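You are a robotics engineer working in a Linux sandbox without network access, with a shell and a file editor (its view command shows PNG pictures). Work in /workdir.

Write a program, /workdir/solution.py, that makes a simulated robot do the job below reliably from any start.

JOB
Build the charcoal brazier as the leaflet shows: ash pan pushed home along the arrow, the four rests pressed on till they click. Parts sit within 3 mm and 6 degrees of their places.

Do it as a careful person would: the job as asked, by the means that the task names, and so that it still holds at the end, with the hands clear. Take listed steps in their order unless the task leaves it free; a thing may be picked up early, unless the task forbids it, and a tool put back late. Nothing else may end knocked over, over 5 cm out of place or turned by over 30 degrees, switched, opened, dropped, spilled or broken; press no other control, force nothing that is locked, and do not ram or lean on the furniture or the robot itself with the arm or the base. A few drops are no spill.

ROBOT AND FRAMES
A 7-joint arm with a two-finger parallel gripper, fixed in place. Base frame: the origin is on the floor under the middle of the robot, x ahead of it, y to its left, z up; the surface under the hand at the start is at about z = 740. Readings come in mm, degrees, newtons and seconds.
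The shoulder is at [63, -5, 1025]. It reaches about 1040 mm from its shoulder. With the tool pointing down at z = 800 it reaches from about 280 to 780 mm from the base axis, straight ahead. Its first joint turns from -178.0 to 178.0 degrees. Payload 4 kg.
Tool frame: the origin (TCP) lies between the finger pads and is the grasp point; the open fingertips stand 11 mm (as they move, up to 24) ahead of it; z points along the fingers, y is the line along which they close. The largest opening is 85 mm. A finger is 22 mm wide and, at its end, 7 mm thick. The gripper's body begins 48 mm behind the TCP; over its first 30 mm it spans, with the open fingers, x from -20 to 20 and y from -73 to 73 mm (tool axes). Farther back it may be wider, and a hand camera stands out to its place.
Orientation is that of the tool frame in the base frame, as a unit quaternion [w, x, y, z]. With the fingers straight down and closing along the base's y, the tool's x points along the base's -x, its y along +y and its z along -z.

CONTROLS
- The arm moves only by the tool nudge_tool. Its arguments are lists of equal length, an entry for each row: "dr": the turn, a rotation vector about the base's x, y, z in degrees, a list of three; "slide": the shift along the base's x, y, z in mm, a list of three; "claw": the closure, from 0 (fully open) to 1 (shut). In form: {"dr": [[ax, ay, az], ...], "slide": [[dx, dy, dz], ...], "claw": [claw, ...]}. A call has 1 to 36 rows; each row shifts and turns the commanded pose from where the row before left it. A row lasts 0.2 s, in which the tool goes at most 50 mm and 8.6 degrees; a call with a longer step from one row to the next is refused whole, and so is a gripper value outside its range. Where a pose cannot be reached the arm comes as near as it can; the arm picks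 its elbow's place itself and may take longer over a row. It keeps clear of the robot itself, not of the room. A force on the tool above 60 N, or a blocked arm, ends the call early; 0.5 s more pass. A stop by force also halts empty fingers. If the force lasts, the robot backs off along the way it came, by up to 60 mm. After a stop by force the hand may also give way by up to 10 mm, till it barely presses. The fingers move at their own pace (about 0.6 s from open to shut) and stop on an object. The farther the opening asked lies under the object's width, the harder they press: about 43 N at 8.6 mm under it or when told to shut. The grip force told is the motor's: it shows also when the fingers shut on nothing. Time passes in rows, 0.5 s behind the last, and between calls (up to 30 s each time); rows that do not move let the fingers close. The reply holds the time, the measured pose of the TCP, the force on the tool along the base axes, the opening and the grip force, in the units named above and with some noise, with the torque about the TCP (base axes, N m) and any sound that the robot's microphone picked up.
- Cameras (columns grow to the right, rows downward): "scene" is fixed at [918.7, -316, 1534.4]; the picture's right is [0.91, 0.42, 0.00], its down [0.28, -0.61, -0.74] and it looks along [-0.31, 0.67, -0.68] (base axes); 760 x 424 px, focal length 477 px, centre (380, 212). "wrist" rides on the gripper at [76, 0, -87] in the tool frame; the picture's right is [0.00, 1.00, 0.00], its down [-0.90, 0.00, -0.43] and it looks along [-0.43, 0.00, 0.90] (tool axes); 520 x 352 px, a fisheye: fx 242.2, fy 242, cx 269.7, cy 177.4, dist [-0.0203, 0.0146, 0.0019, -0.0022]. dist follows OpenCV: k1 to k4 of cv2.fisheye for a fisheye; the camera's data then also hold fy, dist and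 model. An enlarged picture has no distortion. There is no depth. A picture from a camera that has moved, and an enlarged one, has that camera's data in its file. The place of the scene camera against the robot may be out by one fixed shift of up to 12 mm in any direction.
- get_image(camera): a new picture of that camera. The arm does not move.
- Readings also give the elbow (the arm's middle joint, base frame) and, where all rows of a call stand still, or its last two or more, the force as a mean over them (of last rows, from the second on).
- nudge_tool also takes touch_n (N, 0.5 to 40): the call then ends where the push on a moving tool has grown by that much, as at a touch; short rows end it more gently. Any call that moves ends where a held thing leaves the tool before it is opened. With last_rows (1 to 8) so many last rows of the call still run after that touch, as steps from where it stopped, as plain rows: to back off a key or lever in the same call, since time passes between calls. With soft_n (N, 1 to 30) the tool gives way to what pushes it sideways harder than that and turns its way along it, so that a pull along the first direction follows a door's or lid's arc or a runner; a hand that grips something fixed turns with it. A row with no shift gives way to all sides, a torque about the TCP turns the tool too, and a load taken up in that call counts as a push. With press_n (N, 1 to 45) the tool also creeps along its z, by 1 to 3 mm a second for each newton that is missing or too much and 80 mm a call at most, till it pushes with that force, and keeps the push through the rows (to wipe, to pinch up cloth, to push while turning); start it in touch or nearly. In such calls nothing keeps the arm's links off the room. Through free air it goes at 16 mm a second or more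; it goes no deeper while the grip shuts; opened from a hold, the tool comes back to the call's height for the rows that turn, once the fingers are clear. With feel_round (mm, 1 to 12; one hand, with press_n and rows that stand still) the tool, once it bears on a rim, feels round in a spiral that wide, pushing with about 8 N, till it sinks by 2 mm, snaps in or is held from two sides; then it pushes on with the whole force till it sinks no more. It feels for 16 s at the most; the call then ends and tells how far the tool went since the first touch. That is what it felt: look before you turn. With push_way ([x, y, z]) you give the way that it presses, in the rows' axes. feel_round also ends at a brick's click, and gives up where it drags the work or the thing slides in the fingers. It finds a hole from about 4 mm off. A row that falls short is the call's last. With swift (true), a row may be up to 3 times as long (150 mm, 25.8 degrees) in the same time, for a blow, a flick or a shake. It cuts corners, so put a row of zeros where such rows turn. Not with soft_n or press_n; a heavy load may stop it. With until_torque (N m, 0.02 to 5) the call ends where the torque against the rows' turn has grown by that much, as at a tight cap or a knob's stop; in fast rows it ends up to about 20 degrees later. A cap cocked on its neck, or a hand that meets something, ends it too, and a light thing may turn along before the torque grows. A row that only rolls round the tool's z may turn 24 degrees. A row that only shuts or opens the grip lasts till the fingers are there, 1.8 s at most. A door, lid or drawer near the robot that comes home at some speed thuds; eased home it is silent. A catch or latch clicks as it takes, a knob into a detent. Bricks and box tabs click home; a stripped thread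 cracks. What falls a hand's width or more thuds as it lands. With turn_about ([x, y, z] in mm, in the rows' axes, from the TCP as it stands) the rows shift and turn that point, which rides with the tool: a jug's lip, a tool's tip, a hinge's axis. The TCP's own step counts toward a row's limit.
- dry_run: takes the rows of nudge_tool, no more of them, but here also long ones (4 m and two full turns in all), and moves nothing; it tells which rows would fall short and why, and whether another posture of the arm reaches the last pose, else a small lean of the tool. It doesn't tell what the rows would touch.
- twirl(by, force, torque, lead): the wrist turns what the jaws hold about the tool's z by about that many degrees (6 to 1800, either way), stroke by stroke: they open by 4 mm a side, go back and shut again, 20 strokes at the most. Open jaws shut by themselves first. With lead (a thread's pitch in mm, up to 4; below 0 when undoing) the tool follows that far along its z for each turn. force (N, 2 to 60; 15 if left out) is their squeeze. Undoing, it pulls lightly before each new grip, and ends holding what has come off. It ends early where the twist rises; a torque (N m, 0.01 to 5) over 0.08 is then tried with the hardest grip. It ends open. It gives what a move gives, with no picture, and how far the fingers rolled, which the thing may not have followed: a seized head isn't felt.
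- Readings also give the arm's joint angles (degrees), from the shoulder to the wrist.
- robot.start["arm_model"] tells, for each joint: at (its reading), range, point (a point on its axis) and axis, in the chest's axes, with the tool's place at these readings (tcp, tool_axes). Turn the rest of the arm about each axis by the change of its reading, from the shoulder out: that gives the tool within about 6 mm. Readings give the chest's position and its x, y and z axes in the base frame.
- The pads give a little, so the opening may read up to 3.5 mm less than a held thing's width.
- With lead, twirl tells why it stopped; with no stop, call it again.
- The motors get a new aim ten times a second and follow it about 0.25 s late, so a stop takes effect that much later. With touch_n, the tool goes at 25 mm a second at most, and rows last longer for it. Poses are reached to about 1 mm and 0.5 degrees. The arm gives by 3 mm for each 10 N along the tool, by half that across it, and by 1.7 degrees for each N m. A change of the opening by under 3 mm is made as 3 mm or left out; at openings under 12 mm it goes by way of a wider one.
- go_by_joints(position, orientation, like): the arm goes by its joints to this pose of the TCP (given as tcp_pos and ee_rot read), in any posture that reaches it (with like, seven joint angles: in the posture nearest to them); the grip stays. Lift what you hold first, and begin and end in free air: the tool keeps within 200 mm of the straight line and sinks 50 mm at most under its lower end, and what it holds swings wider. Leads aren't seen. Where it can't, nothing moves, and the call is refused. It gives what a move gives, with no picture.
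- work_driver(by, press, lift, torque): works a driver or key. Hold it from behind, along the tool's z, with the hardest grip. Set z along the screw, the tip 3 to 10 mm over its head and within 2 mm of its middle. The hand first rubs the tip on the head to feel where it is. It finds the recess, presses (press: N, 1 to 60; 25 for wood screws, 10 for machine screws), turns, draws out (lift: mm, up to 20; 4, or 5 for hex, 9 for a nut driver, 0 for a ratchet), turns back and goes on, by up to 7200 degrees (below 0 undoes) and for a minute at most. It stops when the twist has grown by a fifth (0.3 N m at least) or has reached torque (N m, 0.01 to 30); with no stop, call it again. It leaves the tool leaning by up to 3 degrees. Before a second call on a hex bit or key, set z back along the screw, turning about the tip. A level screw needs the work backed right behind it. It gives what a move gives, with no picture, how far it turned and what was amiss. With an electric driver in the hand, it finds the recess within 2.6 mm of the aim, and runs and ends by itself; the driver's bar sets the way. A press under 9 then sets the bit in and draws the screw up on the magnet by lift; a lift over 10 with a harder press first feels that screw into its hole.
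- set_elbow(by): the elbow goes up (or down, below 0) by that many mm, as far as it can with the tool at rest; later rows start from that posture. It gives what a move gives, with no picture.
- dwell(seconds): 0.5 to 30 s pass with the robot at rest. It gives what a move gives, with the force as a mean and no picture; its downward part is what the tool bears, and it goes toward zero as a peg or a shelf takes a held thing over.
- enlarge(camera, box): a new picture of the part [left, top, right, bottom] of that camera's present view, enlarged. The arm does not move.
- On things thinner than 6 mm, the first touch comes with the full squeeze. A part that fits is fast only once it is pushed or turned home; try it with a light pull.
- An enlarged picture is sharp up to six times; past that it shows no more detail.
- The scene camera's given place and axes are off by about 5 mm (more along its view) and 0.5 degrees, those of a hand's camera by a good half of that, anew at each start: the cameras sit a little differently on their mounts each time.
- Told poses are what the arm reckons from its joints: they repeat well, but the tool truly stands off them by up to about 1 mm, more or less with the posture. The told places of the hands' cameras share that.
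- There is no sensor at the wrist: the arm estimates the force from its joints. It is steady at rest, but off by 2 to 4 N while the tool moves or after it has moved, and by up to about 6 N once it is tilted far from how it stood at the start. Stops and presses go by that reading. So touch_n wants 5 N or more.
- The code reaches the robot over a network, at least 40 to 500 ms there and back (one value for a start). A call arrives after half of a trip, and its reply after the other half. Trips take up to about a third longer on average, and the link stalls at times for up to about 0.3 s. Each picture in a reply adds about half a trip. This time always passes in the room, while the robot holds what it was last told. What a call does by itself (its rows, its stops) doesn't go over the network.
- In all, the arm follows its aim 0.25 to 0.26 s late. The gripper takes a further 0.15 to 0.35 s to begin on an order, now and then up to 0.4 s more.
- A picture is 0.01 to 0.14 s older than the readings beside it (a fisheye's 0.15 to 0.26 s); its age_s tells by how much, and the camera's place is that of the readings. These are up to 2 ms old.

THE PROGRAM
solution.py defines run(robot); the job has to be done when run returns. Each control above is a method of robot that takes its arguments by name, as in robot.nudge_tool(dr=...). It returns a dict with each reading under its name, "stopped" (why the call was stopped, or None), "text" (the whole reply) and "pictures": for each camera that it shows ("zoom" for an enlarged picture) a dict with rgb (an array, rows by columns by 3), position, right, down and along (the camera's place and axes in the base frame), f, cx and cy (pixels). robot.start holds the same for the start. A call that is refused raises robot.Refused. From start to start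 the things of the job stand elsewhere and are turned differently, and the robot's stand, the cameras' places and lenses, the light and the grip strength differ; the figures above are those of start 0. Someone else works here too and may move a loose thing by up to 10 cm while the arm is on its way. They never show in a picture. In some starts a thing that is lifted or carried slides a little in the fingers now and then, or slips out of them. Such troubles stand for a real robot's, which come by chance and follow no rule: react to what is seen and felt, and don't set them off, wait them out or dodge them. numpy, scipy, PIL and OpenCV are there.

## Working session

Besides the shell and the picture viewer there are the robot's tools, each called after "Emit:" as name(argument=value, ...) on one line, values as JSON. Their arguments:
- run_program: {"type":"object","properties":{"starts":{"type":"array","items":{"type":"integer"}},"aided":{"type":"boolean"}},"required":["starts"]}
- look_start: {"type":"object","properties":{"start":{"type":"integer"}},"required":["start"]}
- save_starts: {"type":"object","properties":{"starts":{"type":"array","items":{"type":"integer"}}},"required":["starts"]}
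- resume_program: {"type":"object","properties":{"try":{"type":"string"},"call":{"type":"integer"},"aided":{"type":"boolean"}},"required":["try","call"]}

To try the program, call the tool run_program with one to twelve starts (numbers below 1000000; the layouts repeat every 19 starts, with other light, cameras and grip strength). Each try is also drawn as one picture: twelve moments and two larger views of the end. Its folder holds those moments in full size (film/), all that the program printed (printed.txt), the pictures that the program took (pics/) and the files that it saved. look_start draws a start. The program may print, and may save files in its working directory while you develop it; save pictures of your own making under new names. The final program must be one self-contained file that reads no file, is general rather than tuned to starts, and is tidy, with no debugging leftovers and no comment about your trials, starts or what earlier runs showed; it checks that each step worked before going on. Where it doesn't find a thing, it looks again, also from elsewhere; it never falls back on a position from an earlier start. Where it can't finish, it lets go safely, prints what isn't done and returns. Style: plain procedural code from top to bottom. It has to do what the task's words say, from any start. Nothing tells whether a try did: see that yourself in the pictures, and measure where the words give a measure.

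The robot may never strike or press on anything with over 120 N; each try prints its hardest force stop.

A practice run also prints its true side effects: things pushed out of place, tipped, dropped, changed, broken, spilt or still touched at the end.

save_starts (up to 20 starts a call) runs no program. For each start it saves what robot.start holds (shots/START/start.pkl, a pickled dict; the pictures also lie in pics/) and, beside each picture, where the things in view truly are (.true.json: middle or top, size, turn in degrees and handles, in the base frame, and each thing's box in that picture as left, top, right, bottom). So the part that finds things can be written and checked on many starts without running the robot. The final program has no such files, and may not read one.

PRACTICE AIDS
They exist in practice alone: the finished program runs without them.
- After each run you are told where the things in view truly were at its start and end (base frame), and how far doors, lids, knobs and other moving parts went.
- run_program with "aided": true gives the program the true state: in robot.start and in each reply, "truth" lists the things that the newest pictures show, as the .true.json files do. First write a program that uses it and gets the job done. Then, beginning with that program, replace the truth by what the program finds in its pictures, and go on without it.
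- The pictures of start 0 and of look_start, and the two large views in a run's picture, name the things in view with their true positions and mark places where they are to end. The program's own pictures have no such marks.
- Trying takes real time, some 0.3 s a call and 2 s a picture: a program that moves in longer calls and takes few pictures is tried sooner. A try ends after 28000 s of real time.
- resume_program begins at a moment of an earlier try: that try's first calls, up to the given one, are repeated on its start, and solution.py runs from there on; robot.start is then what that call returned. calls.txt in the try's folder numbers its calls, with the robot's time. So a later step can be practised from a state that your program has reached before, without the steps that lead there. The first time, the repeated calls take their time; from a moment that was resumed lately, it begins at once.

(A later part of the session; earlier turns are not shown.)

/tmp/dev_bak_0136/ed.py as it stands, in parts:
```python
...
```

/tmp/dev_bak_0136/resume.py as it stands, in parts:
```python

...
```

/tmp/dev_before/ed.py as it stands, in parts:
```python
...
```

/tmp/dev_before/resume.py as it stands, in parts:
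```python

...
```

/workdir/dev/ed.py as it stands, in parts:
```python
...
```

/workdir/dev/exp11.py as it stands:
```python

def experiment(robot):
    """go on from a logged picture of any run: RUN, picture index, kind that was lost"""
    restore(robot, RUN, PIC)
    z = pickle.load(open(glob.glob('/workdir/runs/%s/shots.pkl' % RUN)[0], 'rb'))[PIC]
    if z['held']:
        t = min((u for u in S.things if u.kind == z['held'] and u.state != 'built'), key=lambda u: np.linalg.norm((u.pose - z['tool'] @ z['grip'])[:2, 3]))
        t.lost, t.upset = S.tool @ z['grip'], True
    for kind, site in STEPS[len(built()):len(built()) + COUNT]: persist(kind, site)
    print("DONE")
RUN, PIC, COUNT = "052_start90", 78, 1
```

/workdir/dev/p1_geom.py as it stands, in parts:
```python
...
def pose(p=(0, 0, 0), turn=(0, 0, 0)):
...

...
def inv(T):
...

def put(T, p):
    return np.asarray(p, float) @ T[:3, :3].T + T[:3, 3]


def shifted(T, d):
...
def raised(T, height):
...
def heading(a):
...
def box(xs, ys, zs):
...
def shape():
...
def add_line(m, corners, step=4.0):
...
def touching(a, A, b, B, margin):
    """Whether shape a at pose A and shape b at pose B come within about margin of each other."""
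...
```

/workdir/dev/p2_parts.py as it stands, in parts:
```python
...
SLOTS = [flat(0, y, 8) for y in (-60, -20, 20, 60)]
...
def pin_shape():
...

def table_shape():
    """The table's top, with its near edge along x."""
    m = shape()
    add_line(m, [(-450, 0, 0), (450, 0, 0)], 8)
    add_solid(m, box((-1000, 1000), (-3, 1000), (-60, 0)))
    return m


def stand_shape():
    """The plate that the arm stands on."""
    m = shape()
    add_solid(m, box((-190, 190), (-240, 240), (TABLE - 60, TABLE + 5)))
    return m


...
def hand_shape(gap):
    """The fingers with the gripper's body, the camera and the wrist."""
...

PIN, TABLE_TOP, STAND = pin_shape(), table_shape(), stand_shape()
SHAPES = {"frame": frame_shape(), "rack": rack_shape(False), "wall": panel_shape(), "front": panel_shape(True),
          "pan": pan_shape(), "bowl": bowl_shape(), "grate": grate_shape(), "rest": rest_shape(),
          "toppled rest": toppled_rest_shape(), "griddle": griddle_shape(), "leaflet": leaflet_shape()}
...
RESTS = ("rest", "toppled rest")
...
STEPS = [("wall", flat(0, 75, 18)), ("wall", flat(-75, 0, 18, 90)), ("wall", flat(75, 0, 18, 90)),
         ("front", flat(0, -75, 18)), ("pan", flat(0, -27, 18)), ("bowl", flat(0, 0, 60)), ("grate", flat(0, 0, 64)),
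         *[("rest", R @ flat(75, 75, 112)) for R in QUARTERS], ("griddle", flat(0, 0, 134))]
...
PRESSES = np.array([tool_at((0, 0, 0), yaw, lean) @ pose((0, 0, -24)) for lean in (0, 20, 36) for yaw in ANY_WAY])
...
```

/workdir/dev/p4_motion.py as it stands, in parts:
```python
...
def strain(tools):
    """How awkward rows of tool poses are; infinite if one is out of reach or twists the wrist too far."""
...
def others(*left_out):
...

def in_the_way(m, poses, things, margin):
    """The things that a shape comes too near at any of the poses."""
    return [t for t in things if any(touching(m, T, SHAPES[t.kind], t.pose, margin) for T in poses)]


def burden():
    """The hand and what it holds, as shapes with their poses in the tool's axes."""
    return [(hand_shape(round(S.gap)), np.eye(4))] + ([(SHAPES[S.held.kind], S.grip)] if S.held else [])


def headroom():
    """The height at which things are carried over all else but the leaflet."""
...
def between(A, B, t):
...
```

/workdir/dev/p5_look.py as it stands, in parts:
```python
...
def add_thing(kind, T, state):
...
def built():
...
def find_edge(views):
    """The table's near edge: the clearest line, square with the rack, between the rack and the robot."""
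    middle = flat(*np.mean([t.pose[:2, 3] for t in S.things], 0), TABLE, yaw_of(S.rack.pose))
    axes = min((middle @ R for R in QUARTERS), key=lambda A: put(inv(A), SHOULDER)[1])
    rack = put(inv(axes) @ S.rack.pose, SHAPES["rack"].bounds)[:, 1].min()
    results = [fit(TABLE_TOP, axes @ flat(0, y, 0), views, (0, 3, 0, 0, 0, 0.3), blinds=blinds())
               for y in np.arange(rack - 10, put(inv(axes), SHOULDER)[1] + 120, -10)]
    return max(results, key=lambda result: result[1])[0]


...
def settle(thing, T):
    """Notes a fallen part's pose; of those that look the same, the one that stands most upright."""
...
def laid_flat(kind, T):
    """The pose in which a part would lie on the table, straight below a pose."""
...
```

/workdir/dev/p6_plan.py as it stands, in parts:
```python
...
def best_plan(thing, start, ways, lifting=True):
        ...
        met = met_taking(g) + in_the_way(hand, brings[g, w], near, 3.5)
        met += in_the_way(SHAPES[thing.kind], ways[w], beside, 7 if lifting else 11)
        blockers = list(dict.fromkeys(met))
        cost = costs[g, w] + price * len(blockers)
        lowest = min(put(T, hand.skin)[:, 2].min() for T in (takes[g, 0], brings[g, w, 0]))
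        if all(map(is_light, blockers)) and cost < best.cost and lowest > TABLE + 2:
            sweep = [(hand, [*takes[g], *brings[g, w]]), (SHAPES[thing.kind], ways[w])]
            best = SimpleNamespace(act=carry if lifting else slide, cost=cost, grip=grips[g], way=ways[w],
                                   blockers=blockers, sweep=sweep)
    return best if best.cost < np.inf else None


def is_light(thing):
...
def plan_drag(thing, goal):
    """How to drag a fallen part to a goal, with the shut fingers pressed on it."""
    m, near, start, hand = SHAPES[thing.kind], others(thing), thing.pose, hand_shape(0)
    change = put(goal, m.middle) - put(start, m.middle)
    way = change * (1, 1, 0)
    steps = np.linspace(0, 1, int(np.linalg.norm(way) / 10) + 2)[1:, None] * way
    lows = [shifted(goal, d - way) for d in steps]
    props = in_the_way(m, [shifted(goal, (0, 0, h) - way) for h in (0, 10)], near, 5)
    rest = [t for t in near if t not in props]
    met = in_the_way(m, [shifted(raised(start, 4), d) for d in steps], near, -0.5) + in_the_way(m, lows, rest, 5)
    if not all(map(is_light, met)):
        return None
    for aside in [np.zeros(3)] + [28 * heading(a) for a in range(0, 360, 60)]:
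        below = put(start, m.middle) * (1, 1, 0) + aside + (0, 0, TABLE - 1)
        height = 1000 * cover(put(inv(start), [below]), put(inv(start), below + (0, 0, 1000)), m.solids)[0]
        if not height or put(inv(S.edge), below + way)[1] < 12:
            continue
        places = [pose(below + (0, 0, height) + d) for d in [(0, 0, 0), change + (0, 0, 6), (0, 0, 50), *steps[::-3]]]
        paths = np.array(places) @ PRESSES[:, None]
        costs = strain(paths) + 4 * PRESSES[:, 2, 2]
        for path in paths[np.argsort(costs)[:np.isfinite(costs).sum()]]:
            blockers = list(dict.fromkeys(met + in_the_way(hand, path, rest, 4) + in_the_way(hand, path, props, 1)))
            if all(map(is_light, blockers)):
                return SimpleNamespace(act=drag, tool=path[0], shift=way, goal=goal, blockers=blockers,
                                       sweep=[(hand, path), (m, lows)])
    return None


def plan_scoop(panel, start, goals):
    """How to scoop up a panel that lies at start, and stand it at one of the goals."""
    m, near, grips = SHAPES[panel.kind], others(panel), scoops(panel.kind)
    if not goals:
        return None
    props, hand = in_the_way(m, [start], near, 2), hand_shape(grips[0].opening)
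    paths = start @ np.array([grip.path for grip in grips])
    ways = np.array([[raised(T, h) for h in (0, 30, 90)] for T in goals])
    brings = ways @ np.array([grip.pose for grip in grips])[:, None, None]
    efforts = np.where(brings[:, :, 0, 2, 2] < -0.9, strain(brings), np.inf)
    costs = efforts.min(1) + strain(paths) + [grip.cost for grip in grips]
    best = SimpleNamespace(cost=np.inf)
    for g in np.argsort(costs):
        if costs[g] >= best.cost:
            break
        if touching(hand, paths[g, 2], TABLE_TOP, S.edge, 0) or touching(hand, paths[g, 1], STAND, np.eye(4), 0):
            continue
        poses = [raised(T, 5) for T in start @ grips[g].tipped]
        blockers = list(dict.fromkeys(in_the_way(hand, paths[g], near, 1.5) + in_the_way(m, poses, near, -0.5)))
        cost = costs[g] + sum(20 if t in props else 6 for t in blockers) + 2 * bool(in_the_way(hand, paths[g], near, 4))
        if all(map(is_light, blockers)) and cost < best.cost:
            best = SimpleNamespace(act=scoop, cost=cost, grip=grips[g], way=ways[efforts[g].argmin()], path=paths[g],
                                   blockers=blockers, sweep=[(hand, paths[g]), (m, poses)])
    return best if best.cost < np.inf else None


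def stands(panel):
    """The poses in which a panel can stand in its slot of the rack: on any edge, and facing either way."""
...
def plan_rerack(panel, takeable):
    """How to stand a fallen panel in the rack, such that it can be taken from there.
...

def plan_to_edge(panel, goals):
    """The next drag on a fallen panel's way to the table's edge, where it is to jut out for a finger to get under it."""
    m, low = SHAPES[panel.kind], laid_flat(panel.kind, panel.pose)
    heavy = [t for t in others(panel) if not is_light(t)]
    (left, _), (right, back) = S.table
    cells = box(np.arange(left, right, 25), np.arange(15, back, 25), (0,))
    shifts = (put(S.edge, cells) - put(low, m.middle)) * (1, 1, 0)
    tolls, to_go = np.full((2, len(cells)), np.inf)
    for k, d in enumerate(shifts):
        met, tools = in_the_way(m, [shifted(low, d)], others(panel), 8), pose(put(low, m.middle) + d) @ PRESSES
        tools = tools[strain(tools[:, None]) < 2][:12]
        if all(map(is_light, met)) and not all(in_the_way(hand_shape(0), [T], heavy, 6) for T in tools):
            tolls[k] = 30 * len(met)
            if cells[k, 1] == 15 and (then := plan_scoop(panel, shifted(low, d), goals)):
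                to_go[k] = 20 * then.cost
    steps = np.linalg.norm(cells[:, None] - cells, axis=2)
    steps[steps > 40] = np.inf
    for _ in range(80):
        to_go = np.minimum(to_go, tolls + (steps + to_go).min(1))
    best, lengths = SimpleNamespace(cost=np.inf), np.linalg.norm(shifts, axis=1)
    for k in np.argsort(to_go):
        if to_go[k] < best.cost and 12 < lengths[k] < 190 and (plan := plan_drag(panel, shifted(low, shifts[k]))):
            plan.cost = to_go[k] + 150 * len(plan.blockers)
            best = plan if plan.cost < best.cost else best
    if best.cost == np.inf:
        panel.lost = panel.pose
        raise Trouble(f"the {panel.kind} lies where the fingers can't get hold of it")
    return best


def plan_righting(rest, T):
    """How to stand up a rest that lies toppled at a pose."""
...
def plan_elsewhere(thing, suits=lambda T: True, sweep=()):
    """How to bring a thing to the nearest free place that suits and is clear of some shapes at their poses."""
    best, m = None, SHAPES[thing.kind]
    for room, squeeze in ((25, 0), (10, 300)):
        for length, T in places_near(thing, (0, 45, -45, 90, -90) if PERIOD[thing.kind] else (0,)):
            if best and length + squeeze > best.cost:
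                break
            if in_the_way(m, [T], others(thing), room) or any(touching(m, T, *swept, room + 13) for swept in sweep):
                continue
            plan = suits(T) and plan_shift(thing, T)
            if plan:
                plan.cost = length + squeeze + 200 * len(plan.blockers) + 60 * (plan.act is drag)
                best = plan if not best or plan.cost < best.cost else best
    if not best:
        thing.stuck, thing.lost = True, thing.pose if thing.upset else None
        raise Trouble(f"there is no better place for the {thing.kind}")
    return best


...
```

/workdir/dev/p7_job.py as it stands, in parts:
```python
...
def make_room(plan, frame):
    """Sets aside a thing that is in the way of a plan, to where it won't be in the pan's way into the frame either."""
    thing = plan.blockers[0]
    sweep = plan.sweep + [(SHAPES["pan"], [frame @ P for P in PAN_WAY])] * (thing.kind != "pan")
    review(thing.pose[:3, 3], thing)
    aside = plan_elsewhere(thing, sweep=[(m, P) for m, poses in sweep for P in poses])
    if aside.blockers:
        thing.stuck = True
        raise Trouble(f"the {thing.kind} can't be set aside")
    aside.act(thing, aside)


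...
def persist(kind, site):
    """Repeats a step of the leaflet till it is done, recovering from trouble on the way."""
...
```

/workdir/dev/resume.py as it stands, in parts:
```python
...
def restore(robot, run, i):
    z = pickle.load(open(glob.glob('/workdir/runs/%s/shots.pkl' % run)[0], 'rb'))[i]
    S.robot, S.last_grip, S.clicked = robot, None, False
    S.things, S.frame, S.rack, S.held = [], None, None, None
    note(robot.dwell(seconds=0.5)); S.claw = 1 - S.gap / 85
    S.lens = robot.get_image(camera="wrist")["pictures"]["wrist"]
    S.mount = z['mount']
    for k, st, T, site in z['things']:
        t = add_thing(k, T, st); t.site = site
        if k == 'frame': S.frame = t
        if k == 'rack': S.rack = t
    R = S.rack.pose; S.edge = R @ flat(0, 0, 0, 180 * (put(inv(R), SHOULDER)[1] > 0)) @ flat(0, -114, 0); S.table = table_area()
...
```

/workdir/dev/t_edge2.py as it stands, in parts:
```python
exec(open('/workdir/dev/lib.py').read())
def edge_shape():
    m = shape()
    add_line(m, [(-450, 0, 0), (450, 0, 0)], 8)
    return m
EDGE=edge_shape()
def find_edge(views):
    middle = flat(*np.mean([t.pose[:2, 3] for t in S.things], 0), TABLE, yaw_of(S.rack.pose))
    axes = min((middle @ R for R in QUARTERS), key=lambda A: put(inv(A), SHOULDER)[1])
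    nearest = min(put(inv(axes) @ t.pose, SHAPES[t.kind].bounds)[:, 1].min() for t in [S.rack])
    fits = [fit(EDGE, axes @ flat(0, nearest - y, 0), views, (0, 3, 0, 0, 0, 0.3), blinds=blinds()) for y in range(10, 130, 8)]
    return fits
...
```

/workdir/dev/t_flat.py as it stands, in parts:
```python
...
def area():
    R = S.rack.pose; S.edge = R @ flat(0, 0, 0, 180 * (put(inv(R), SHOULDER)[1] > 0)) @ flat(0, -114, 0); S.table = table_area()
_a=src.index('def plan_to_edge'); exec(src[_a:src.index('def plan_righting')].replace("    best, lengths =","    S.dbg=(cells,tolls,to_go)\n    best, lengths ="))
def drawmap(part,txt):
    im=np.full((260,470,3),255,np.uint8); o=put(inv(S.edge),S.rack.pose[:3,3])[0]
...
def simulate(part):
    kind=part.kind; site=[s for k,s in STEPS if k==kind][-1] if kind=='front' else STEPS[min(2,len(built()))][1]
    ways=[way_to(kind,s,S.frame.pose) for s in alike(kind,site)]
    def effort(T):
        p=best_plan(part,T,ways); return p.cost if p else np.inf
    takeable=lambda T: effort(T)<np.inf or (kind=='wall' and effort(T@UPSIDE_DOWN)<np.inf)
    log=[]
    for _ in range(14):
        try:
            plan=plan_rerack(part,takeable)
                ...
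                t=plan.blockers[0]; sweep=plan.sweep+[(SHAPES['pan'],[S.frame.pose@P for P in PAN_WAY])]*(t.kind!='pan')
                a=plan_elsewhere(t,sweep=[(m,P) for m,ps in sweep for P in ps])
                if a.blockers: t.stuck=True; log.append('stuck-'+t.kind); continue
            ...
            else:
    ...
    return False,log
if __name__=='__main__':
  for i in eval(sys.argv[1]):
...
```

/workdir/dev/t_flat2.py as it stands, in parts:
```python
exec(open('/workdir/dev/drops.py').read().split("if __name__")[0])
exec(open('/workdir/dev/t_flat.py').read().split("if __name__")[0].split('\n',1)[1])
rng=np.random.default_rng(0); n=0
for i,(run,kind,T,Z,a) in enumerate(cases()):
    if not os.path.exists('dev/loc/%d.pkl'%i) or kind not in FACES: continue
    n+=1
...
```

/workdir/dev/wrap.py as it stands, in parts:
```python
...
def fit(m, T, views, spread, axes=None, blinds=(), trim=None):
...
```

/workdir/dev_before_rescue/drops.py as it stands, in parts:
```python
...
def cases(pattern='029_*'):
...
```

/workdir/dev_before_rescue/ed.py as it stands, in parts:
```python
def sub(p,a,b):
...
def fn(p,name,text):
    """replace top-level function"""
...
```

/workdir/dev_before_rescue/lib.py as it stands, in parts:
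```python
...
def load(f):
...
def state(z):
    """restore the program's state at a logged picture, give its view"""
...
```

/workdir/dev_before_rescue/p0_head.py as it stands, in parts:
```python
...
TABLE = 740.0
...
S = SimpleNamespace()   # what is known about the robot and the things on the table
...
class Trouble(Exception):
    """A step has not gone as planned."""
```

View /tmp/m.png

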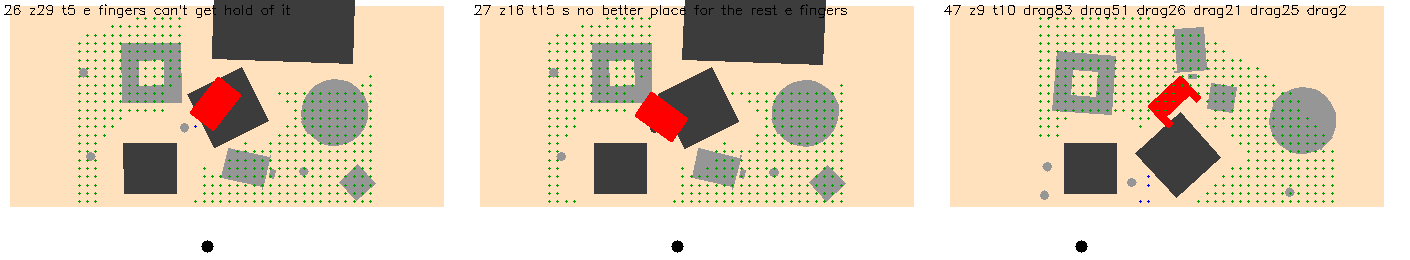

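```bash
cd /workdir; export OMP_NUM_THREADS=1; cat > dev/t_dbg.py <<'E'
exec(open('/workdir/dev/drops.py').read().split("if __name__")[0])
exec(open('/workdir/dev/t_flat.py').read().split("if __name__")[0].split('\n',1)[1])
rng=np.random.default_rng(0)
def case(k):
  for i,(run,kind,T,Z,a) in enumerate(cases()):
    if i!=k: continue
    P=pickle.load(open('dev/loc/%d.pkl'%i,'rb')); v=state(Z[0]); S.held=None; area()
    P=shifted(P,a['centre']-put(P,SHAPES[kind].middle))
    t=add_thing(kind,P,'astray'); settle(t,P); t.upset=True
    t.site=next(s for s in SLOTS if not any(u.state=='racked' and np.allclose(u.site,s) for u in S.things))
    return t
t=case(47); m=SHAPES[t.kind]
for _ in range(3):
    p=plan_to_edge(t,stands(t)); t.pose=p.goal; print(put(inv(S.edge),put(t.pose,m.middle)),p.cost)
cells,tolls,to_go=S.dbg; here=put(inv(S.edge),put(t.pose,m.middle))
for k in np.argsort(to_go):
    d=S.edge[:3,:3]@((cells[k]-here)*(1,1,0))
    if np.linalg.norm(d)<70 and to_go[k]<np.inf:
        G=shifted(t.pose,d); print(cells[k],to_go[k],bool(plan_drag(t,G)),[u.kind for u in in_the_way(m,[between(t.pose,G,s) for s in np.linspace(0,1,12)],others(t),5)],[u.kind for u in in_the_way(m,[raised(between(t.pose,G,s),4) for s in np.linspace(0,1,12)],others(t),-.5)])
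import cProfile,pstats
cProfile.run('plan_rerack(t,lambda T:True)','/tmp/prof'); pstats.Stats('/tmp/prof').sort_stats('cumtime').print_stats(10)
t=case(27); m=SHAPES[t.kind]; low=laid_flat(t.kind,t.pose)
for a in range(0,360,30):
    G=shifted(low,100*heading(a)); d=G[:3,3]-low[:3,3]
    print(a,bool(plan_drag(t,G)),[u.kind for u in in_the_way(m,[raised(shifted(t.pose,d*s),4) for s in np.linspace(0,1,12)],others(t),-.5)],[u.kind for u in in_the_way(m,[G],others(t),5)])
print(t.pose, [u.pose[:3,3] for u in S.things if u.kind=='rest'])
E
python dev/t_dbg.py 2>&1 | cut -c1-170
```

```text
[201.2 315.    1. ] 874.9553179784925
[251.2 315.    1. ] 824.9553179784925
[226.2 315.    1. ] 849.9553179784925
[276.2 340.    0. ] 789.5999789191651 True ['pan'] ['pan']
[251.2 365.    0. ] 804.2446398598377 True ['pan'] ['pan']
[251.2 340.    0. ] 814.5999789191651 True ['pan'] ['pan']
[251.2 315.    0. ] 824.9553179784925 True [] []
[226.2 315.    0. ] 849.9553179784925 True [] []
[226.2 365.    0. ] 859.2446398598377 True ['pan'] ['pan']
[226.2 290.    0. ] 860.31065703782 True [] []
[226.2 340.    0. ] 869.5999789191651 True ['pan'] ['pan']
[201.2 315.    0. ] 874.9553179784925 True [] []
[201.2 340.    0. ] 885.31065703782 True [] []
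[201.2 290.    0. ] 885.31065703782 True [] []
[176.2 315.    0. ] 899.9553179784925 True [] []
[176.2 340.    0. ] 910.31065703782 True [] []
[176.2 290.    0. ] 910.31065703782 True [] []
[201.2 365.    0. ] 914.2446398598377 True ['pan'] []
Mon Dec 28 08:47:33 2026    /tmp/prof

         16517584 function calls (16513219 primitive calls) in 18.487 seconds

   Ordered by: cumulative time
   List reduced from 123 to 10 due to restriction <10>

   ncalls  tottime  percall  cumtime  percall filename:lineno(function)
        1    0.000    0.000   18.487   18.487 {built-in method builtins.exec}
        1    0.000    0.000   18.487   18.487 <string>:1(<module>)
        1    0.001    0.001   18.487   18.487 SRC:1548(plan_rerack)
        1    0.276    0.276   18.378   18.378 <string>:1(plan_to_edge)
49205/44840    0.119    0.000   16.864    0.000 {built-in method builtins.any}
     4233    0.067    0.000   16.767    0.004 SRC:920(in_the_way)
   269463    2.942    0.000   16.657    0.000 SRC:233(touching)
   310452    0.444    0.000   16.595    0.000 SRC:922(<genexpr>)
       20    0.084    0.004   14.241    0.712 SRC:1516(plan_scoop)
   539593    0.589    0.000    8.996    0.000 SRC:62(inv)


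0 False ['frame', 'rest'] ['frame']
30 False ['frame', 'rest'] ['frame']
60 False ['frame', 'bowl', 'rest'] ['frame', 'bowl']
90 False ['frame', 'bowl', 'rest'] ['frame', 'bowl']
120 True ['bowl', 'rest'] ['bowl']
150 False ['rack', 'rest'] ['rack', 'rest']
180 False ['rack', 'wall', 'rest'] ['rack', 'rest']
210 False ['rack', 'wall', 'rest'] ['rack', 'rest']
240 False ['frame', 'rack', 'rest'] ['frame', 'rack', 'rest']
270 False ['frame', 'pan', 'rest'] ['frame', 'pan']
300 False ['frame', 'pan', 'rest'] ['frame', 'pan']
330 False ['frame', 'rest'] []
[[ -0.17  -0.26   0.95 398.19]
 [  0.98   0.01   0.18 442.08]
 [ -0.06   0.97   0.25 744.69]
 [  0.     0.     0.     1.  ]] [array([306.35, 772.2 , 740.  ]), array([563.84,  94.54, 740.  ]), array([144.75, 578.85, 740.  ]), array([403.63, 440.97, 740.  ])]
```

```bash
cd /workdir; export OMP_NUM_THREADS=1; python - <<'E'
import sys; sys.path.insert(0,'dev')
from ed import *
fn(2,'table_shape','''def edge_shape():
    m = shape()
    add_line(m, [(-450, 0, 0), (450, 0, 0)], 8)
    return m
''')
fn(2,'stand_shape','')
sub(2,'PIN, TABLE_TOP, STAND = pin_shape(), table_shape(), stand_shape()','PIN, EDGE = pin_shape(), edge_shape()')
sub(5,'fit(TABLE_TOP,','fit(EDGE,')
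fn(1,'touching','''def touching(a, poses, b, B, margin):
    """Whether shape a, at any of the poses, comes within about margin of shape b at pose B."""
    def inside(m, D, other):
        points = put(D, m.skin)
        points = points[((points > other.low - margin) & (points < other.high + margin)).all(1)]
        return len(points) and any(((points @ planes[:, :3].T + planes[:, 3]).max(1) < margin).any() for planes in other.solids)

    poses = inv(B) @ np.asarray(poses)
    corners = put(poses, a.bounds)
    near = ((corners.min(1) < b.high + margin) & (corners.max(1) > b.low - margin)).all(1)
    return any(inside(a, D, b) or inside(b, inv(D), a) for D in poses[near])
''')
fn(1,'put','''def put(T, p):
    """Where points given in the axes of a pose, or of each of many poses, lie."""
    return np.asarray(p, float) @ np.swapaxes(T[..., :3, :3], -1, -2) + (T[:3, 3] if T.ndim == 2 else T[:, None, :3, 3])
''')
fn(4,'in_the_way','''def in_the_way(m, poses, things, margin):
    """The things that a shape comes too near at any of the poses."""
    return [t for t in things if touching(m, poses, SHAPES[t.kind], t.pose, margin)]


def grounded(m, poses):
    """At which of the poses a shape goes into the table, or into the plate that the arm stands on."""
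    points = put(poses, m.skin)
    over_table, over_plate = put(inv(S.edge), points)[..., 1] > -3, (abs(points[..., :2]) < (200, 250)).all(2)
    return ((points[..., 2] < TABLE) & (over_table | over_plate)).any(1)
''')
sub(6,'''        if touching(hand, paths[g, 2], TABLE_TOP, S.edge, 0) or touching(hand, paths[g, 1], STAND, np.eye(4), 0):
            continue
''','')
sub(6,'''    best = SimpleNamespace(cost=np.inf)
    for g in np.argsort(costs):''','''    costs[grounded(hand, paths[:, 1]) | grounded(hand, paths[:, 2])] = np.inf
    best = SimpleNamespace(cost=np.inf)
    for g in np.argsort(costs):''')
sub(6,'any(touching(m, T, *swept, room + 13) for swept in sweep)','any(touching(*swept, m, T, room + 13) for swept in sweep)')
sub(7,'aside = plan_elsewhere(thing, sweep=[(m, P) for m, poses in sweep for P in poses])','aside = plan_elsewhere(thing, sweep=sweep)')
sub(6,'''    rest = [t for t in near if t not in props]
    met = in_the_way(m, [shifted(raised(start, 4), d) for d in steps], near, -0.5) + in_the_way(m, lows, rest, 5)
''','''    beneath = in_the_way(m, [shifted(goal, -way)], [t for t in props if t.kind in RESTS], -0.5)
    beside = [t for t in near if t not in props]
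    met = in_the_way(m, [shifted(raised(start, 4), d) for d in steps], [t for t in near if t not in beneath], -0.5)
    met += in_the_way(m, lows, beside, 5)
''')
sub(6,'in_the_way(hand, path, rest, 4)','in_the_way(hand, path, beside, 4)')
fn(6,'plan_to_edge','''def plan_to_edge(panel, goals):
    """The next drag on a fallen panel's way to the table's edge, where it is to jut out for a finger to get under it."""
    m, low = SHAPES[panel.kind], laid_flat(panel.kind, panel.pose)
    heavy = [t for t in others(panel) if not is_light(t)]
    (left, _), (right, back) = S.table
    cells = box(np.arange(left, right, 25), np.arange(15, back, 25), (0,))
    shifts = (put(S.edge, cells) - put(low, m.middle)) * (1, 1, 0)
    lengths = np.linalg.norm(shifts, axis=1)
    tolls, to_go = np.full((2, len(cells)), np.inf)
    for k, d in enumerate(shifts):
        met, tools = in_the_way(m, [shifted(low, d)], others(panel), 8), pose(put(low, m.middle) + d) @ PRESSES
        tools = tools[strain(tools[:, None]) < 2][:12]
        if lengths[k] > 12 and all(map(is_light, met)) and not all(in_the_way(hand_shape(0), [T], heavy, 6) for T in tools):
            tolls[k] = 30 * len(met)
            if cells[k, 1] == 15 and (then := plan_scoop(panel, shifted(low, d), goals)):
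                to_go[k] = 20 * then.cost
    steps = np.linalg.norm(cells[:, None] - cells, axis=2)
    steps[steps > 40] = np.inf
    for _ in range(80):
        to_go = np.minimum(to_go, tolls + (steps + to_go).min(1))
    to_go += 1000 * (to_go > to_go[lengths < 40].min(initial=np.inf))   # a drag has to bring it nearer, if any can
    best = SimpleNamespace(cost=np.inf)
    for k in np.argsort(to_go):
        if to_go[k] < best.cost and lengths[k] < 190 and (plan := plan_drag(panel, shifted(low, shifts[k]))):
            plan.cost = to_go[k] + 150 * len(plan.blockers)
            best = plan if plan.cost < best.cost else best
    if best.cost == np.inf:
        panel.lost = panel.pose
        raise Trouble(f"the {panel.kind} lies where the fingers can't get hold of it")
    return best
''')
s=open('dev/t_flat.py').read()
s=s.replace('''"    best, lengths =","    S.dbg=(cells,tolls,to_go)\\n    best, lengths ="''','''"    best = Simple","    S.dbg=(cells,tolls,to_go)\\n    best = Simple"''').replace("sweep=[(m,P) for m,ps in sweep for P in ps]","sweep=sweep")
open('dev/t_flat.py','w').write(s)
E
grep -n "touching(" dev/p*.py dev/mock*.py
rm -f /tmp/flat_*; (timeout 560 python dev/t_flat2.py 0 > /tmp/m1.txt 2>&1 &  timeout 560 python dev/t_flat2.py 1 > /tmp/m2.txt 2>&1; wait); cut -c1-220 /tmp/m1.txt /tmp/m2.txt
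```

```text
dev/p1_geom.py:197:def touching(a, poses, b, B, margin):
dev/p4_motion.py:48:    return [t for t in things if touching(m, poses, SHAPES[t.kind], t.pose, margin)]
dev/p6_plan.py:232:            if in_the_way(m, [T], others(thing), room) or any(touching(*swept, m, T, room + 13) for swept in sweep):
7 58 call 110 wall z 22 tilt 27 OK scoop@-162 cost 7 1s
15 60 call 108 wall z 2 tilt 1 OK aside-pan drag181 drag160 scoop@86 cost 1 25s
23 62 call 115 front z 63 tilt 80 OK carry@-50 cost 0 0s
27 63 call 111 wall z 16 tilt 15 FAIL s no better place for the rest drag25 e fingers can't get hold of it 152s
31 64 call 87 wall z 69 tilt 64 OK carry@-2 cost 8 0s
42 66 call 125 front z 29 tilt 1 OK scoop@-158 cost 1 1s
47 68 call 161 front z 10 tilt 11 OK drag83 drag48 aside-pan drag51 aside-grate drag180 aside-grate drag188 drag74 scoop@549 cost 3 58s
0 57 call 109 wall z 13 tilt 9 OK aside-pan aside-rest scoop@-35 cost 13 4s
9 58 call 158 front z 63 tilt 87 OK carry@-32 cost 0 0s
21 62 call 68 wall z 12 tilt 11 OK scoop@-181 cost 15 2s
26 63 call 87 wall z 29 tilt 5 FAIL e fingers can't get hold of it 36s
28 63 call 134 wall z 4 tilt 2 OK drag176 aside-rest drag176 drag48 scoop@-381 cost -1 29s
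35 65 call 68 wall z 17 tilt 14 OK aside-bowl scoop@-7 cost 5 5s
46 68 call 137 wall z 63 tilt 74 OK carry@115 cost 1 0s
```

```bash
cd /workdir; python - <<'E'
s=open('/workdir/dev/resume.py').read()
s=s.replace("t = add_thing(k, T, st); t.site = site","t = add_thing(k, T, st); t.site = site; t.upset = st == 'astray'")
open('/workdir/dev/resume.py','w').write(s)
E
sed -i 's/^RUN, PIC, COUNT = .*/RUN, PIC, COUNT = "054_start114", 34, 1/' dev/exp11.py; cat dev/mkx.sh; python - <<'E'
s=open('/workdir/dev/exp11.py').read()
s=s.replace("    for kind, site in STEPS[len(built()):len(built()) + COUNT]: persist(kind, site)","    todo = [(k, s) for k, s in STEPS if not any(b.kind == k and np.linalg.norm(b.site[:3, 3] - s[:3, 3]) < 5 for b in built())]\n    for kind, site in todo[:COUNT]: persist(kind, site)")
open('/workdir/dev/exp11.py','w').write(s)
E
dev/mkx.sh exp11; sed -n 150,154p runs/054_start114/calls.txt | cut -c1-150
```

```text
#!/bin/sh
cd /workdir; cat dev/p[0-9]_*.py dev/wrap.py dev/resume.py dev/$1.py > solution.py
150 305.9 s nudge_tool
151 307.1 s dwell
152 307.3 s enlarge
153 310.7 s nudge_tool
154 311.9 s dwell
```

Emit:
resume_program(try="runs/054_start114", call=152, aided=true)

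```text
start 114: the program ran to its end; ended at 639 s after 136 calls; force stops 0; side effects: none; picture: runs/055_start114/film.png
truly, at the start (base frame, mm): brazier frame middle [604.0, 405.0, 803.0], turned -129.0 degrees; brazier front middle [235.0, 419.0, 793.0], turned -45.0 degrees; brazier wall middle [264.0, 448.0, 793.0], turned -45.0 degrees; brazier wall middle [295.0, 479.0, 793.0], turned -45.0 degrees; brazier wall middle [323.0, 507.0, 793.0], turned -45.0 degrees; ash pan middle [436.0, 265.0, 757.0], turned -163.0 degrees; fire bowl middle [486.0, 707.0, 775.0], turned 108.0 degrees; fire grate middle [675.0, 39.0, 756.0], turned 53.0 degrees; round griddle middle [760.0, 220.0, 760.0], turned -64.0 degrees; griddle rest middle [278.0, 682.0, 755.0], turned 168.0 degrees; griddle rest middle [228.0, 644.0, 755.0], turned -14.0 degrees; griddle rest middle [434.0, 497.0, 755.0], turned -117.0 degrees; griddle rest middle [558.0, 94.0, 755.0], turned 9.0 degrees
truly, at the end (base frame, mm): brazier frame middle [614.0, 375.0, 803.0], turned -103.0 degrees; brazier front middle [235.0, 419.0, 793.0], turned -45.0 degrees; brazier wall middle [688.0, 358.0, 803.0], turned -103.0 degrees; brazier wall middle [598.0, 302.0, 803.0], turned 167.0 degrees; brazier wall middle [632.0, 448.0, 803.0], turned -13.0 degrees; ash pan middle [634.0, 176.0, 757.0], turned -77.0 degrees; fire bowl middle [486.0, 707.0, 775.0], turned 108.0 degrees; fire grate middle [675.0, 39.0, 756.0], turned 53.0 degrees; round griddle middle [837.0, 220.0, 760.0], turned -64.0 degrees; griddle rest middle [278.0, 682.0, 755.0], turned 168.0 degrees; griddle rest middle [228.0, 644.0, 755.0], turned -14.0 degrees; griddle rest middle [434.0, 497.0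, 755.0], turned -117.0 degrees; griddle rest middle [558.0, 94.0, 755.0], turned 9.0 degrees
DONE
```

```bash
cd /workdir; cut -c1-190 runs/055_start114/log.txt | grep -v "confirm" | head -70
```

```text
  309 install ======== wall #2
  309 shift #2 wall drag [ -46.2 -149.2   -0. ] blockers ['pan']
  309 make_room #2 ['pan']
  334   spot pan True pic1 share [0.79, 0.59, 0.31] err [-0.1 -1.4  0.5] yaw 0.2 truetilt 0 esttilt 0.0
  334   grasp pan False gap 22.0 lean 0 j1-az 11 j2.. [  34   16  108  -14   40 -100] F 0
  334 install ======== wall #10
  334 shift #10 wall drag [ -46.2 -149.2   -0. ] blockers ['pan']
  334 make_room #10 ['pan']
  358   spot pan True pic3 share [0.9, 0.91] err [ 0.7 -0.6  0.5] yaw 0.3 truetilt 0 esttilt 0.0
  359     #21 rows 9 tcp [469.  351.3 770.3] F [ 0.4 -0.9 -0.1] gap 22.0 touch 13.0  
  362   feel short 0.2
  363   grasp pan True gap 2.9 lean 0 j1-az 10 j2.. [  49   17   87  -18   47 -103] F 35
  366   gauge pic4 share [0.91, 0.91] moved [ 0.7  0.3 -0.1  0.7 -0.  -0.2] err [-0.1 -0.9 -0. ] yaw 0.3 truetilt 0 esttilt 0.9 TRUEoff [-0.  -0.2  0.3]
  366 set_down #25
  374     #29 rows 7 tcp [602.2 212.4 770.8] F [1.5 0.8 0.9] gap 2.9 touch 13.0  
  376   feel short 1.9
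  379 install ======== wall #31
  379 shift #31 wall drag [ -46.2 -149.2   -0. ] blockers []
  395     #36 rows 10 tcp [494.1 471.  776.1] F [-1.5 -0.7  0.1] gap 0.0 touch 10 stopped in row 8: the force on the tool changed by as much a 
  397   feel short 27.0
  397     #37 rows 10 tcp [494.6 471.4 775.8] F [-4.6 -4.  12.9] gap 0.0 touch None  
  400     #38 rows 23 tcp [451.3 325.9 768.1] F [ 0.8  5.6 11.7] gap 0.0 touch None  
  408 install ======== wall #39
  408 find_fallen #39 pic5
  448   settle wall astray pic10 share 1.0 at [458.9 332.9 741.3] err [-0.1 -0.1  0.3] yaw -0.1 truetilt 90 esttilt 90.0
  470   find_fallen wall astray err [-0.1 -0.1  0.3] yaw -0.1 truetilt 90 esttilt 90.0
  470 shift #61 wall drag [ -55.8 -131.5   -0. ] blockers []
  488     #65 rows 10 tcp [457.9 333.7 766. ] F [-0.2 -0.3  1.1] gap 0.0 touch 10 stopped in row 8: the force on the tool changed by as much a 
  490   feel short 24.7
  490     #66 rows 10 tcp [458.4 333.6 765.8] F [-3.  -2.  12.9] gap 0.0 touch None  
  493     #67 rows 21 tcp [406.1 205.6 765.7] F [ 2.4  7.7 13.6] gap 0.0 touch None  
  501 install ======== wall #68
  501 find_fallen #68 pic12
  538   settle wall astray pic17 share 0.88 at [403.9 202.3 741.3] err [-0.1  0.3  0.3] yaw 0.6 truetilt 90 esttilt 89.9
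  562   find_fallen wall astray err [-0.1  0.3  0.3] yaw 0.6 truetilt 90 esttilt 89.9
  562 shift #90 wall scoop 324mm 103deg blockers []
  578     #97 rows 7 tcp [355.8 196.  757.7] F [-3.3  1.2  0.5] gap 31.9 touch 10  
  580   feel short 1.0
  583   close_on gap 2.1 tool tilt 65 at [16. -0. 96.]
  583 put_in_rack #99
  592   gauge pic21 share [0.84, 0.88] moved [-0.5  0.3  1.6  0.   0.  -0.2] err [ 0.4 -0.4  2.9] yaw -0.3 truetilt 179 esttilt 0.3 TRUEoff [0.1 0.3 4.5]
  595     #107 rows 8 tcp [302.3 467.3 848.8] F [-1.5  0.3  7.1] gap 2.1 touch 13.0  
  597   feel short 4.3
  600 install ======== wall #109
  607     #117 rows 9 tcp [293.2 478.2 831.9] F [ 1.7  1.6 -0.4] gap 22.0 touch 13.0  
  609   feel short 0.0
  611   grasp wall True gap 2.1 lean 0 j1-az -32 j2.. [ 63 -69  84  60  74  29] F 34
  613   gauge pic23 share [0.98, 0.98] moved [ 1.3  0.4 -1.   0.   0.2 -0.1] err [-0.2  0.5  0.4] yaw 0.5 truetilt 180 esttilt 0.2 TRUEoff [ 0.9  0.1 -0.7]
  613 line_up #121
  624   gauge pic25 share [0.93, 0.94] moved [ 1.3  0.3 -0.9  0.2  0.1 -0.2] err [0.  0.5 1. ] yaw 0.5 truetilt 180 esttilt 0.3 TRUEoff [1.4 0.7 0.1]
  626     #130 rows 25 tcp [596.6 303.1 841.7] F [-0.2 -1.8  2.9] gap 2.1 touch 13.0  
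  631   feel short 3.2
  639   sits True pic26 share [1.0] off [ 0.5 -0.6  1.7  0.2  0.1 -0.1] | err [0.1 0.7 1.7] yaw 0.3 truetilt 180 esttilt 0.2
  639 END
```

View /workdir/runs/055_start114/film.png

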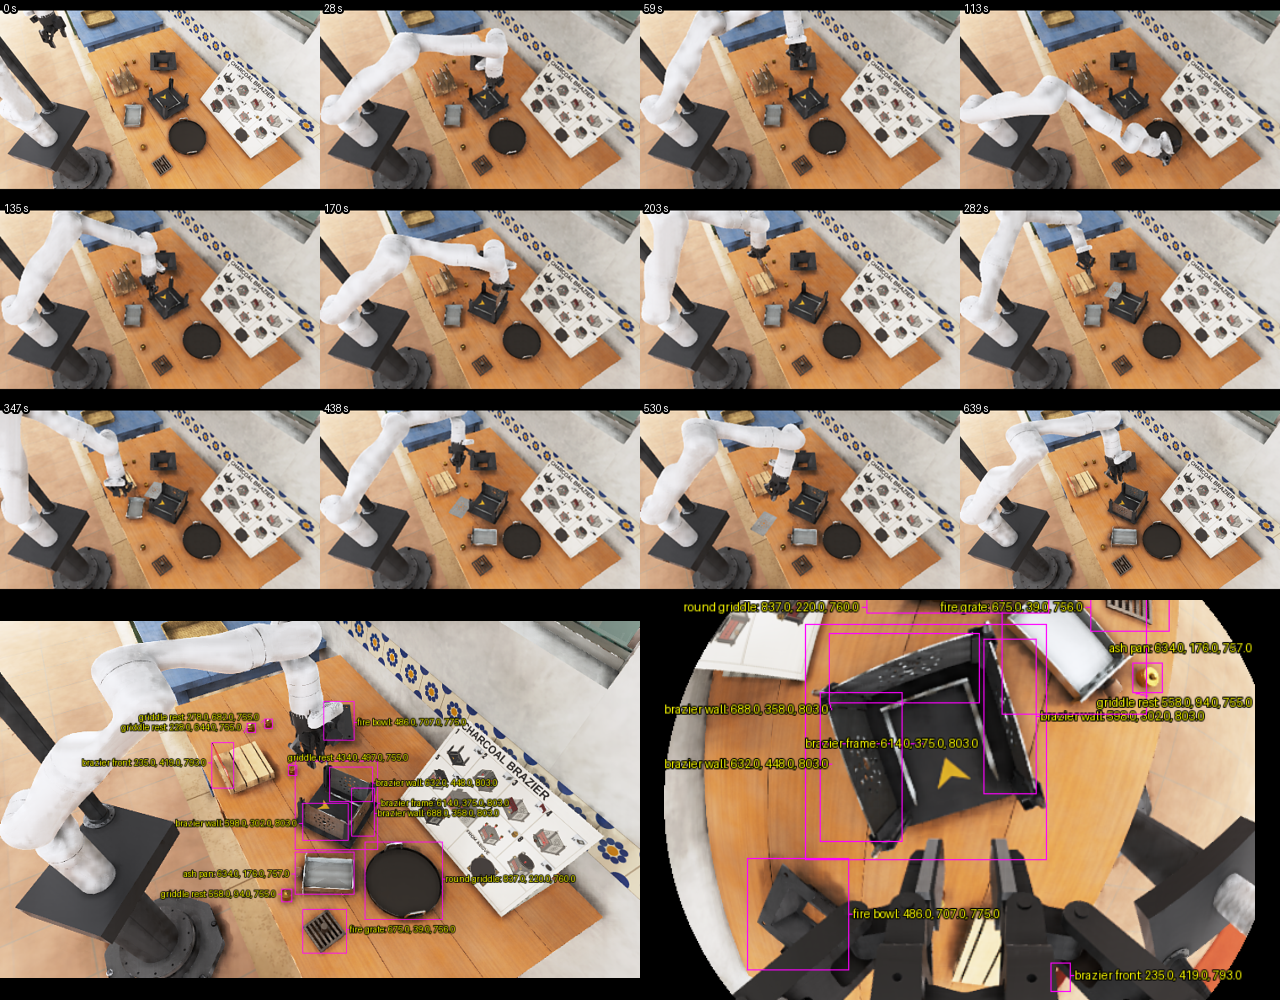

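```bash
cd /workdir; dev/mkx.sh exp8
```

```text
(no output)
```

Emit:
resume_program(try="runs/029_start60", call=107, aided=true)

```text
start 60: the program ran to its end; ended at 301 s after 49 calls; force stops 0; side effects: none; picture: runs/056_start60/film.png
truly, at the start (base frame, mm): brazier frame middle [542.0, 452.0, 803.0], turned -62.0 degrees; brazier front middle [200.0, 455.0, 793.0], turned -45.0 degrees; brazier wall middle [228.0, 483.0, 793.0], turned -45.0 degrees; brazier wall middle [259.0, 514.0, 793.0], turned -45.0 degrees; brazier wall middle [287.0, 542.0, 793.0], turned -45.0 degrees; ash pan middle [372.0, 308.0, 757.0], turned -104.0 degrees; fire bowl middle [470.0, 704.0, 775.0], turned 47.0 degrees; fire grate middle [575.0, 121.0, 756.0], turned 54.0 degrees; round griddle middle [744.0, 255.0, 760.0], turned -151.0 degrees; griddle rest middle [357.0, 564.0, 755.0], turned 38.0 degrees; griddle rest middle [86.0, 639.0, 755.0], turned 154.0 degrees; griddle rest middle [309.0, 424.0, 755.0], turned 78.0 degrees; griddle rest middle [788.0, 75.0, 755.0], turned -135.0 degrees
truly, at the end (base frame, mm): brazier frame middle [575.0, 424.0, 803.0], turned -99.0 degrees; brazier front middle [200.0, 455.0, 793.0], turned -45.0 degrees; brazier wall middle [649.0, 413.0, 803.0], turned -99.0 degrees; brazier wall middle [439.0, 517.0, 741.0], turned -105.0 degrees; brazier wall middle [586.0, 498.0, 803.0], turned 171.0 degrees; ash pan middle [372.0, 308.0, 757.0], turned -104.0 degrees; fire bowl middle [470.0, 704.0, 775.0], turned 47.0 degrees; fire grate middle [575.0, 121.0, 756.0], turned 54.0 degrees; round griddle middle [744.0, 255.0, 760.0], turned -151.0 degrees; griddle rest middle [357.0, 564.0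, 755.0], turned 38.0 degrees; griddle rest middle [86.0, 639.0, 755.0], turned 154.0 degrees; griddle rest middle [309.0, 424.0, 755.0], turned 78.0 degrees; griddle rest middle [788.0, 75.0, 755.0], turned -135.0 degrees; charcoal brazier leaflet middle [851.0, 506.0, 873.0], turned -46.0 degrees
029_start60 wall 21 0.2236067977500298
DONE
```

Emit:
resume_program(try="runs/029_start68", call=160, aided=true)

```text
start 68: the program ran to its end; ended at 1159 s after 445 calls; force stops 0; side effects: brazier front is still touched; picture: runs/057_start68/film.png
truly, at the start (base frame, mm): brazier frame middle [600.0, 202.0, 803.0], turned 133.0 degrees; brazier front middle [342.0, 243.0, 793.0], turned -45.0 degrees; brazier wall middle [370.0, 271.0, 793.0], turned -45.0 degrees; brazier wall middle [401.0, 302.0, 793.0], turned -45.0 degrees; brazier wall middle [429.0, 330.0, 793.0], turned -45.0 degrees; ash pan middle [655.0, -10.0, 757.0], turned -41.0 degrees; fire bowl middle [555.0, 480.0, 775.0], turned -139.0 degrees; fire grate middle [815.0, 155.0, 756.0], turned -54.0 degrees; round griddle middle [939.0, -65.0, 760.0], turned 92.0 degrees; griddle rest middle [299.0, 380.0, 755.0], turned 149.0 degrees; griddle rest middle [234.0, 326.0, 755.0], turned 144.0 degrees; griddle rest middle [445.0, 168.0, 755.0], turned 73.0 degrees; griddle rest middle [758.0, -187.0, 755.0], turned 39.0 degrees
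truly, at the end (base frame, mm): brazier frame middle [600.0, 127.0, 803.0], turned 177.0 degrees; brazier front middle [426.0, 328.0, 836.0], turned 44.0 degrees; brazier wall middle [597.0, 53.0, 803.0], turned -3.0 degrees; brazier wall middle [496.0, 226.0, 801.0], turned -70.0 degrees; brazier wall middle [431.0, 330.0, 793.0], turned -45.0 degrees; ash pan middle [804.0, 461.0, 757.0], turned -41.0 degrees; fire bowl middle [555.0, 480.0, 775.0], turned -139.0 degrees; fire grate middle [941.0, 155.0, 756.0], turned -9.0 degrees; round griddle middle [939.0, -65.0, 760.0], turned 92.0 degrees; griddle rest middle [299.0, 380.0, 755.0], turned 149.0 degrees; griddle rest middle [234.0, 326.0, 755.0], turned 144.0 degrees; griddle rest middle [445.0, 168.0, 755.0], turned 73.0 degrees; griddle rest middle [762.0, -189.0, 755.0], turned 34.0 degrees
029_start68 front 32 0.2449489742783503
Trying again: the front does not go into the rack
Trying again: the front does not go into the rack
Trying again: the front does not go into the rack
Trying again: the front does not go into the rack
Trying again: the front does not go into the rack
Trying again: the front does not go into the rack
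Trying again: the front does not go into the rack
Trying again: the front does not go into the rack
Trying again: the front does not go into the rack
Trying again: the front does not go into the rack
FAILED the front does not go into the rack
```

Emit:
resume_program(try="runs/029_start63", call=133, aided=true)

```text
start 63: the program ran to its end; ended at 804 s after 179 calls; force stops 0; side effects: none; picture: runs/058_start63/film.png
truly, at the start (base frame, mm): brazier frame middle [582.0, 363.0, 803.0], turned -49.0 degrees; brazier front middle [200.0, 384.0, 793.0], turned -45.0 degrees; brazier wall middle [228.0, 412.0, 793.0], turned -45.0 degrees; brazier wall middle [259.0, 443.0, 793.0], turned -45.0 degrees; brazier wall middle [287.0, 472.0, 793.0], turned -45.0 degrees; ash pan middle [456.0, 216.0, 757.0], turned 32.0 degrees; fire bowl middle [451.0, 628.0, 775.0], turned 135.0 degrees; fire grate middle [655.0, -41.0, 756.0], turned 178.0 degrees; round griddle middle [755.0, 154.0, 760.0], turned -22.0 degrees; griddle rest middle [438.0, 405.0, 755.0], turned -111.0 degrees; griddle rest middle [307.0, 772.0, 755.0], turned -74.0 degrees; griddle rest middle [145.0, 579.0, 755.0], turned 147.0 degrees; griddle rest middle [565.0, 95.0, 755.0], turned -79.0 degrees
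truly, at the end (base frame, mm): brazier frame middle [539.0, 391.0, 803.0], turned -19.0 degrees; brazier front middle [200.0, 384.0, 793.0], turned -45.0 degrees; brazier wall middle [522.0, 424.0, 769.0], turned -175.0 degrees; brazier wall middle [429.0, 452.0, 761.0], turned -81.0 degrees; brazier wall middle [563.0, 462.0, 819.0], turned 161.0 degrees; ash pan middle [456.0, 216.0, 757.0], turned 32.0 degrees; fire bowl middle [451.0, 628.0, 775.0], turned 135.0 degrees; fire grate middle [655.0, -41.0, 756.0], turned 178.0 degrees; round griddle middle [755.0, 154.0, 760.0], turned -22.0 degrees; griddle rest middle [378.0, 439.0, 755.0], turned -107.0 degrees; griddle rest middle [307.0, 772.0, 755.0], turned -74.0 degrees; griddle rest middle [292.0, 544.0, 755.0], turned 148.0 degrees; griddle rest middle [565.0, 95.0, 755.0], turned -79.0 degrees; charcoal brazier leaflet middle [824.0, 439.0, 873.0], turned -47.0 degrees
029_start63 wall 27 0.22360679774982645
DONE
```

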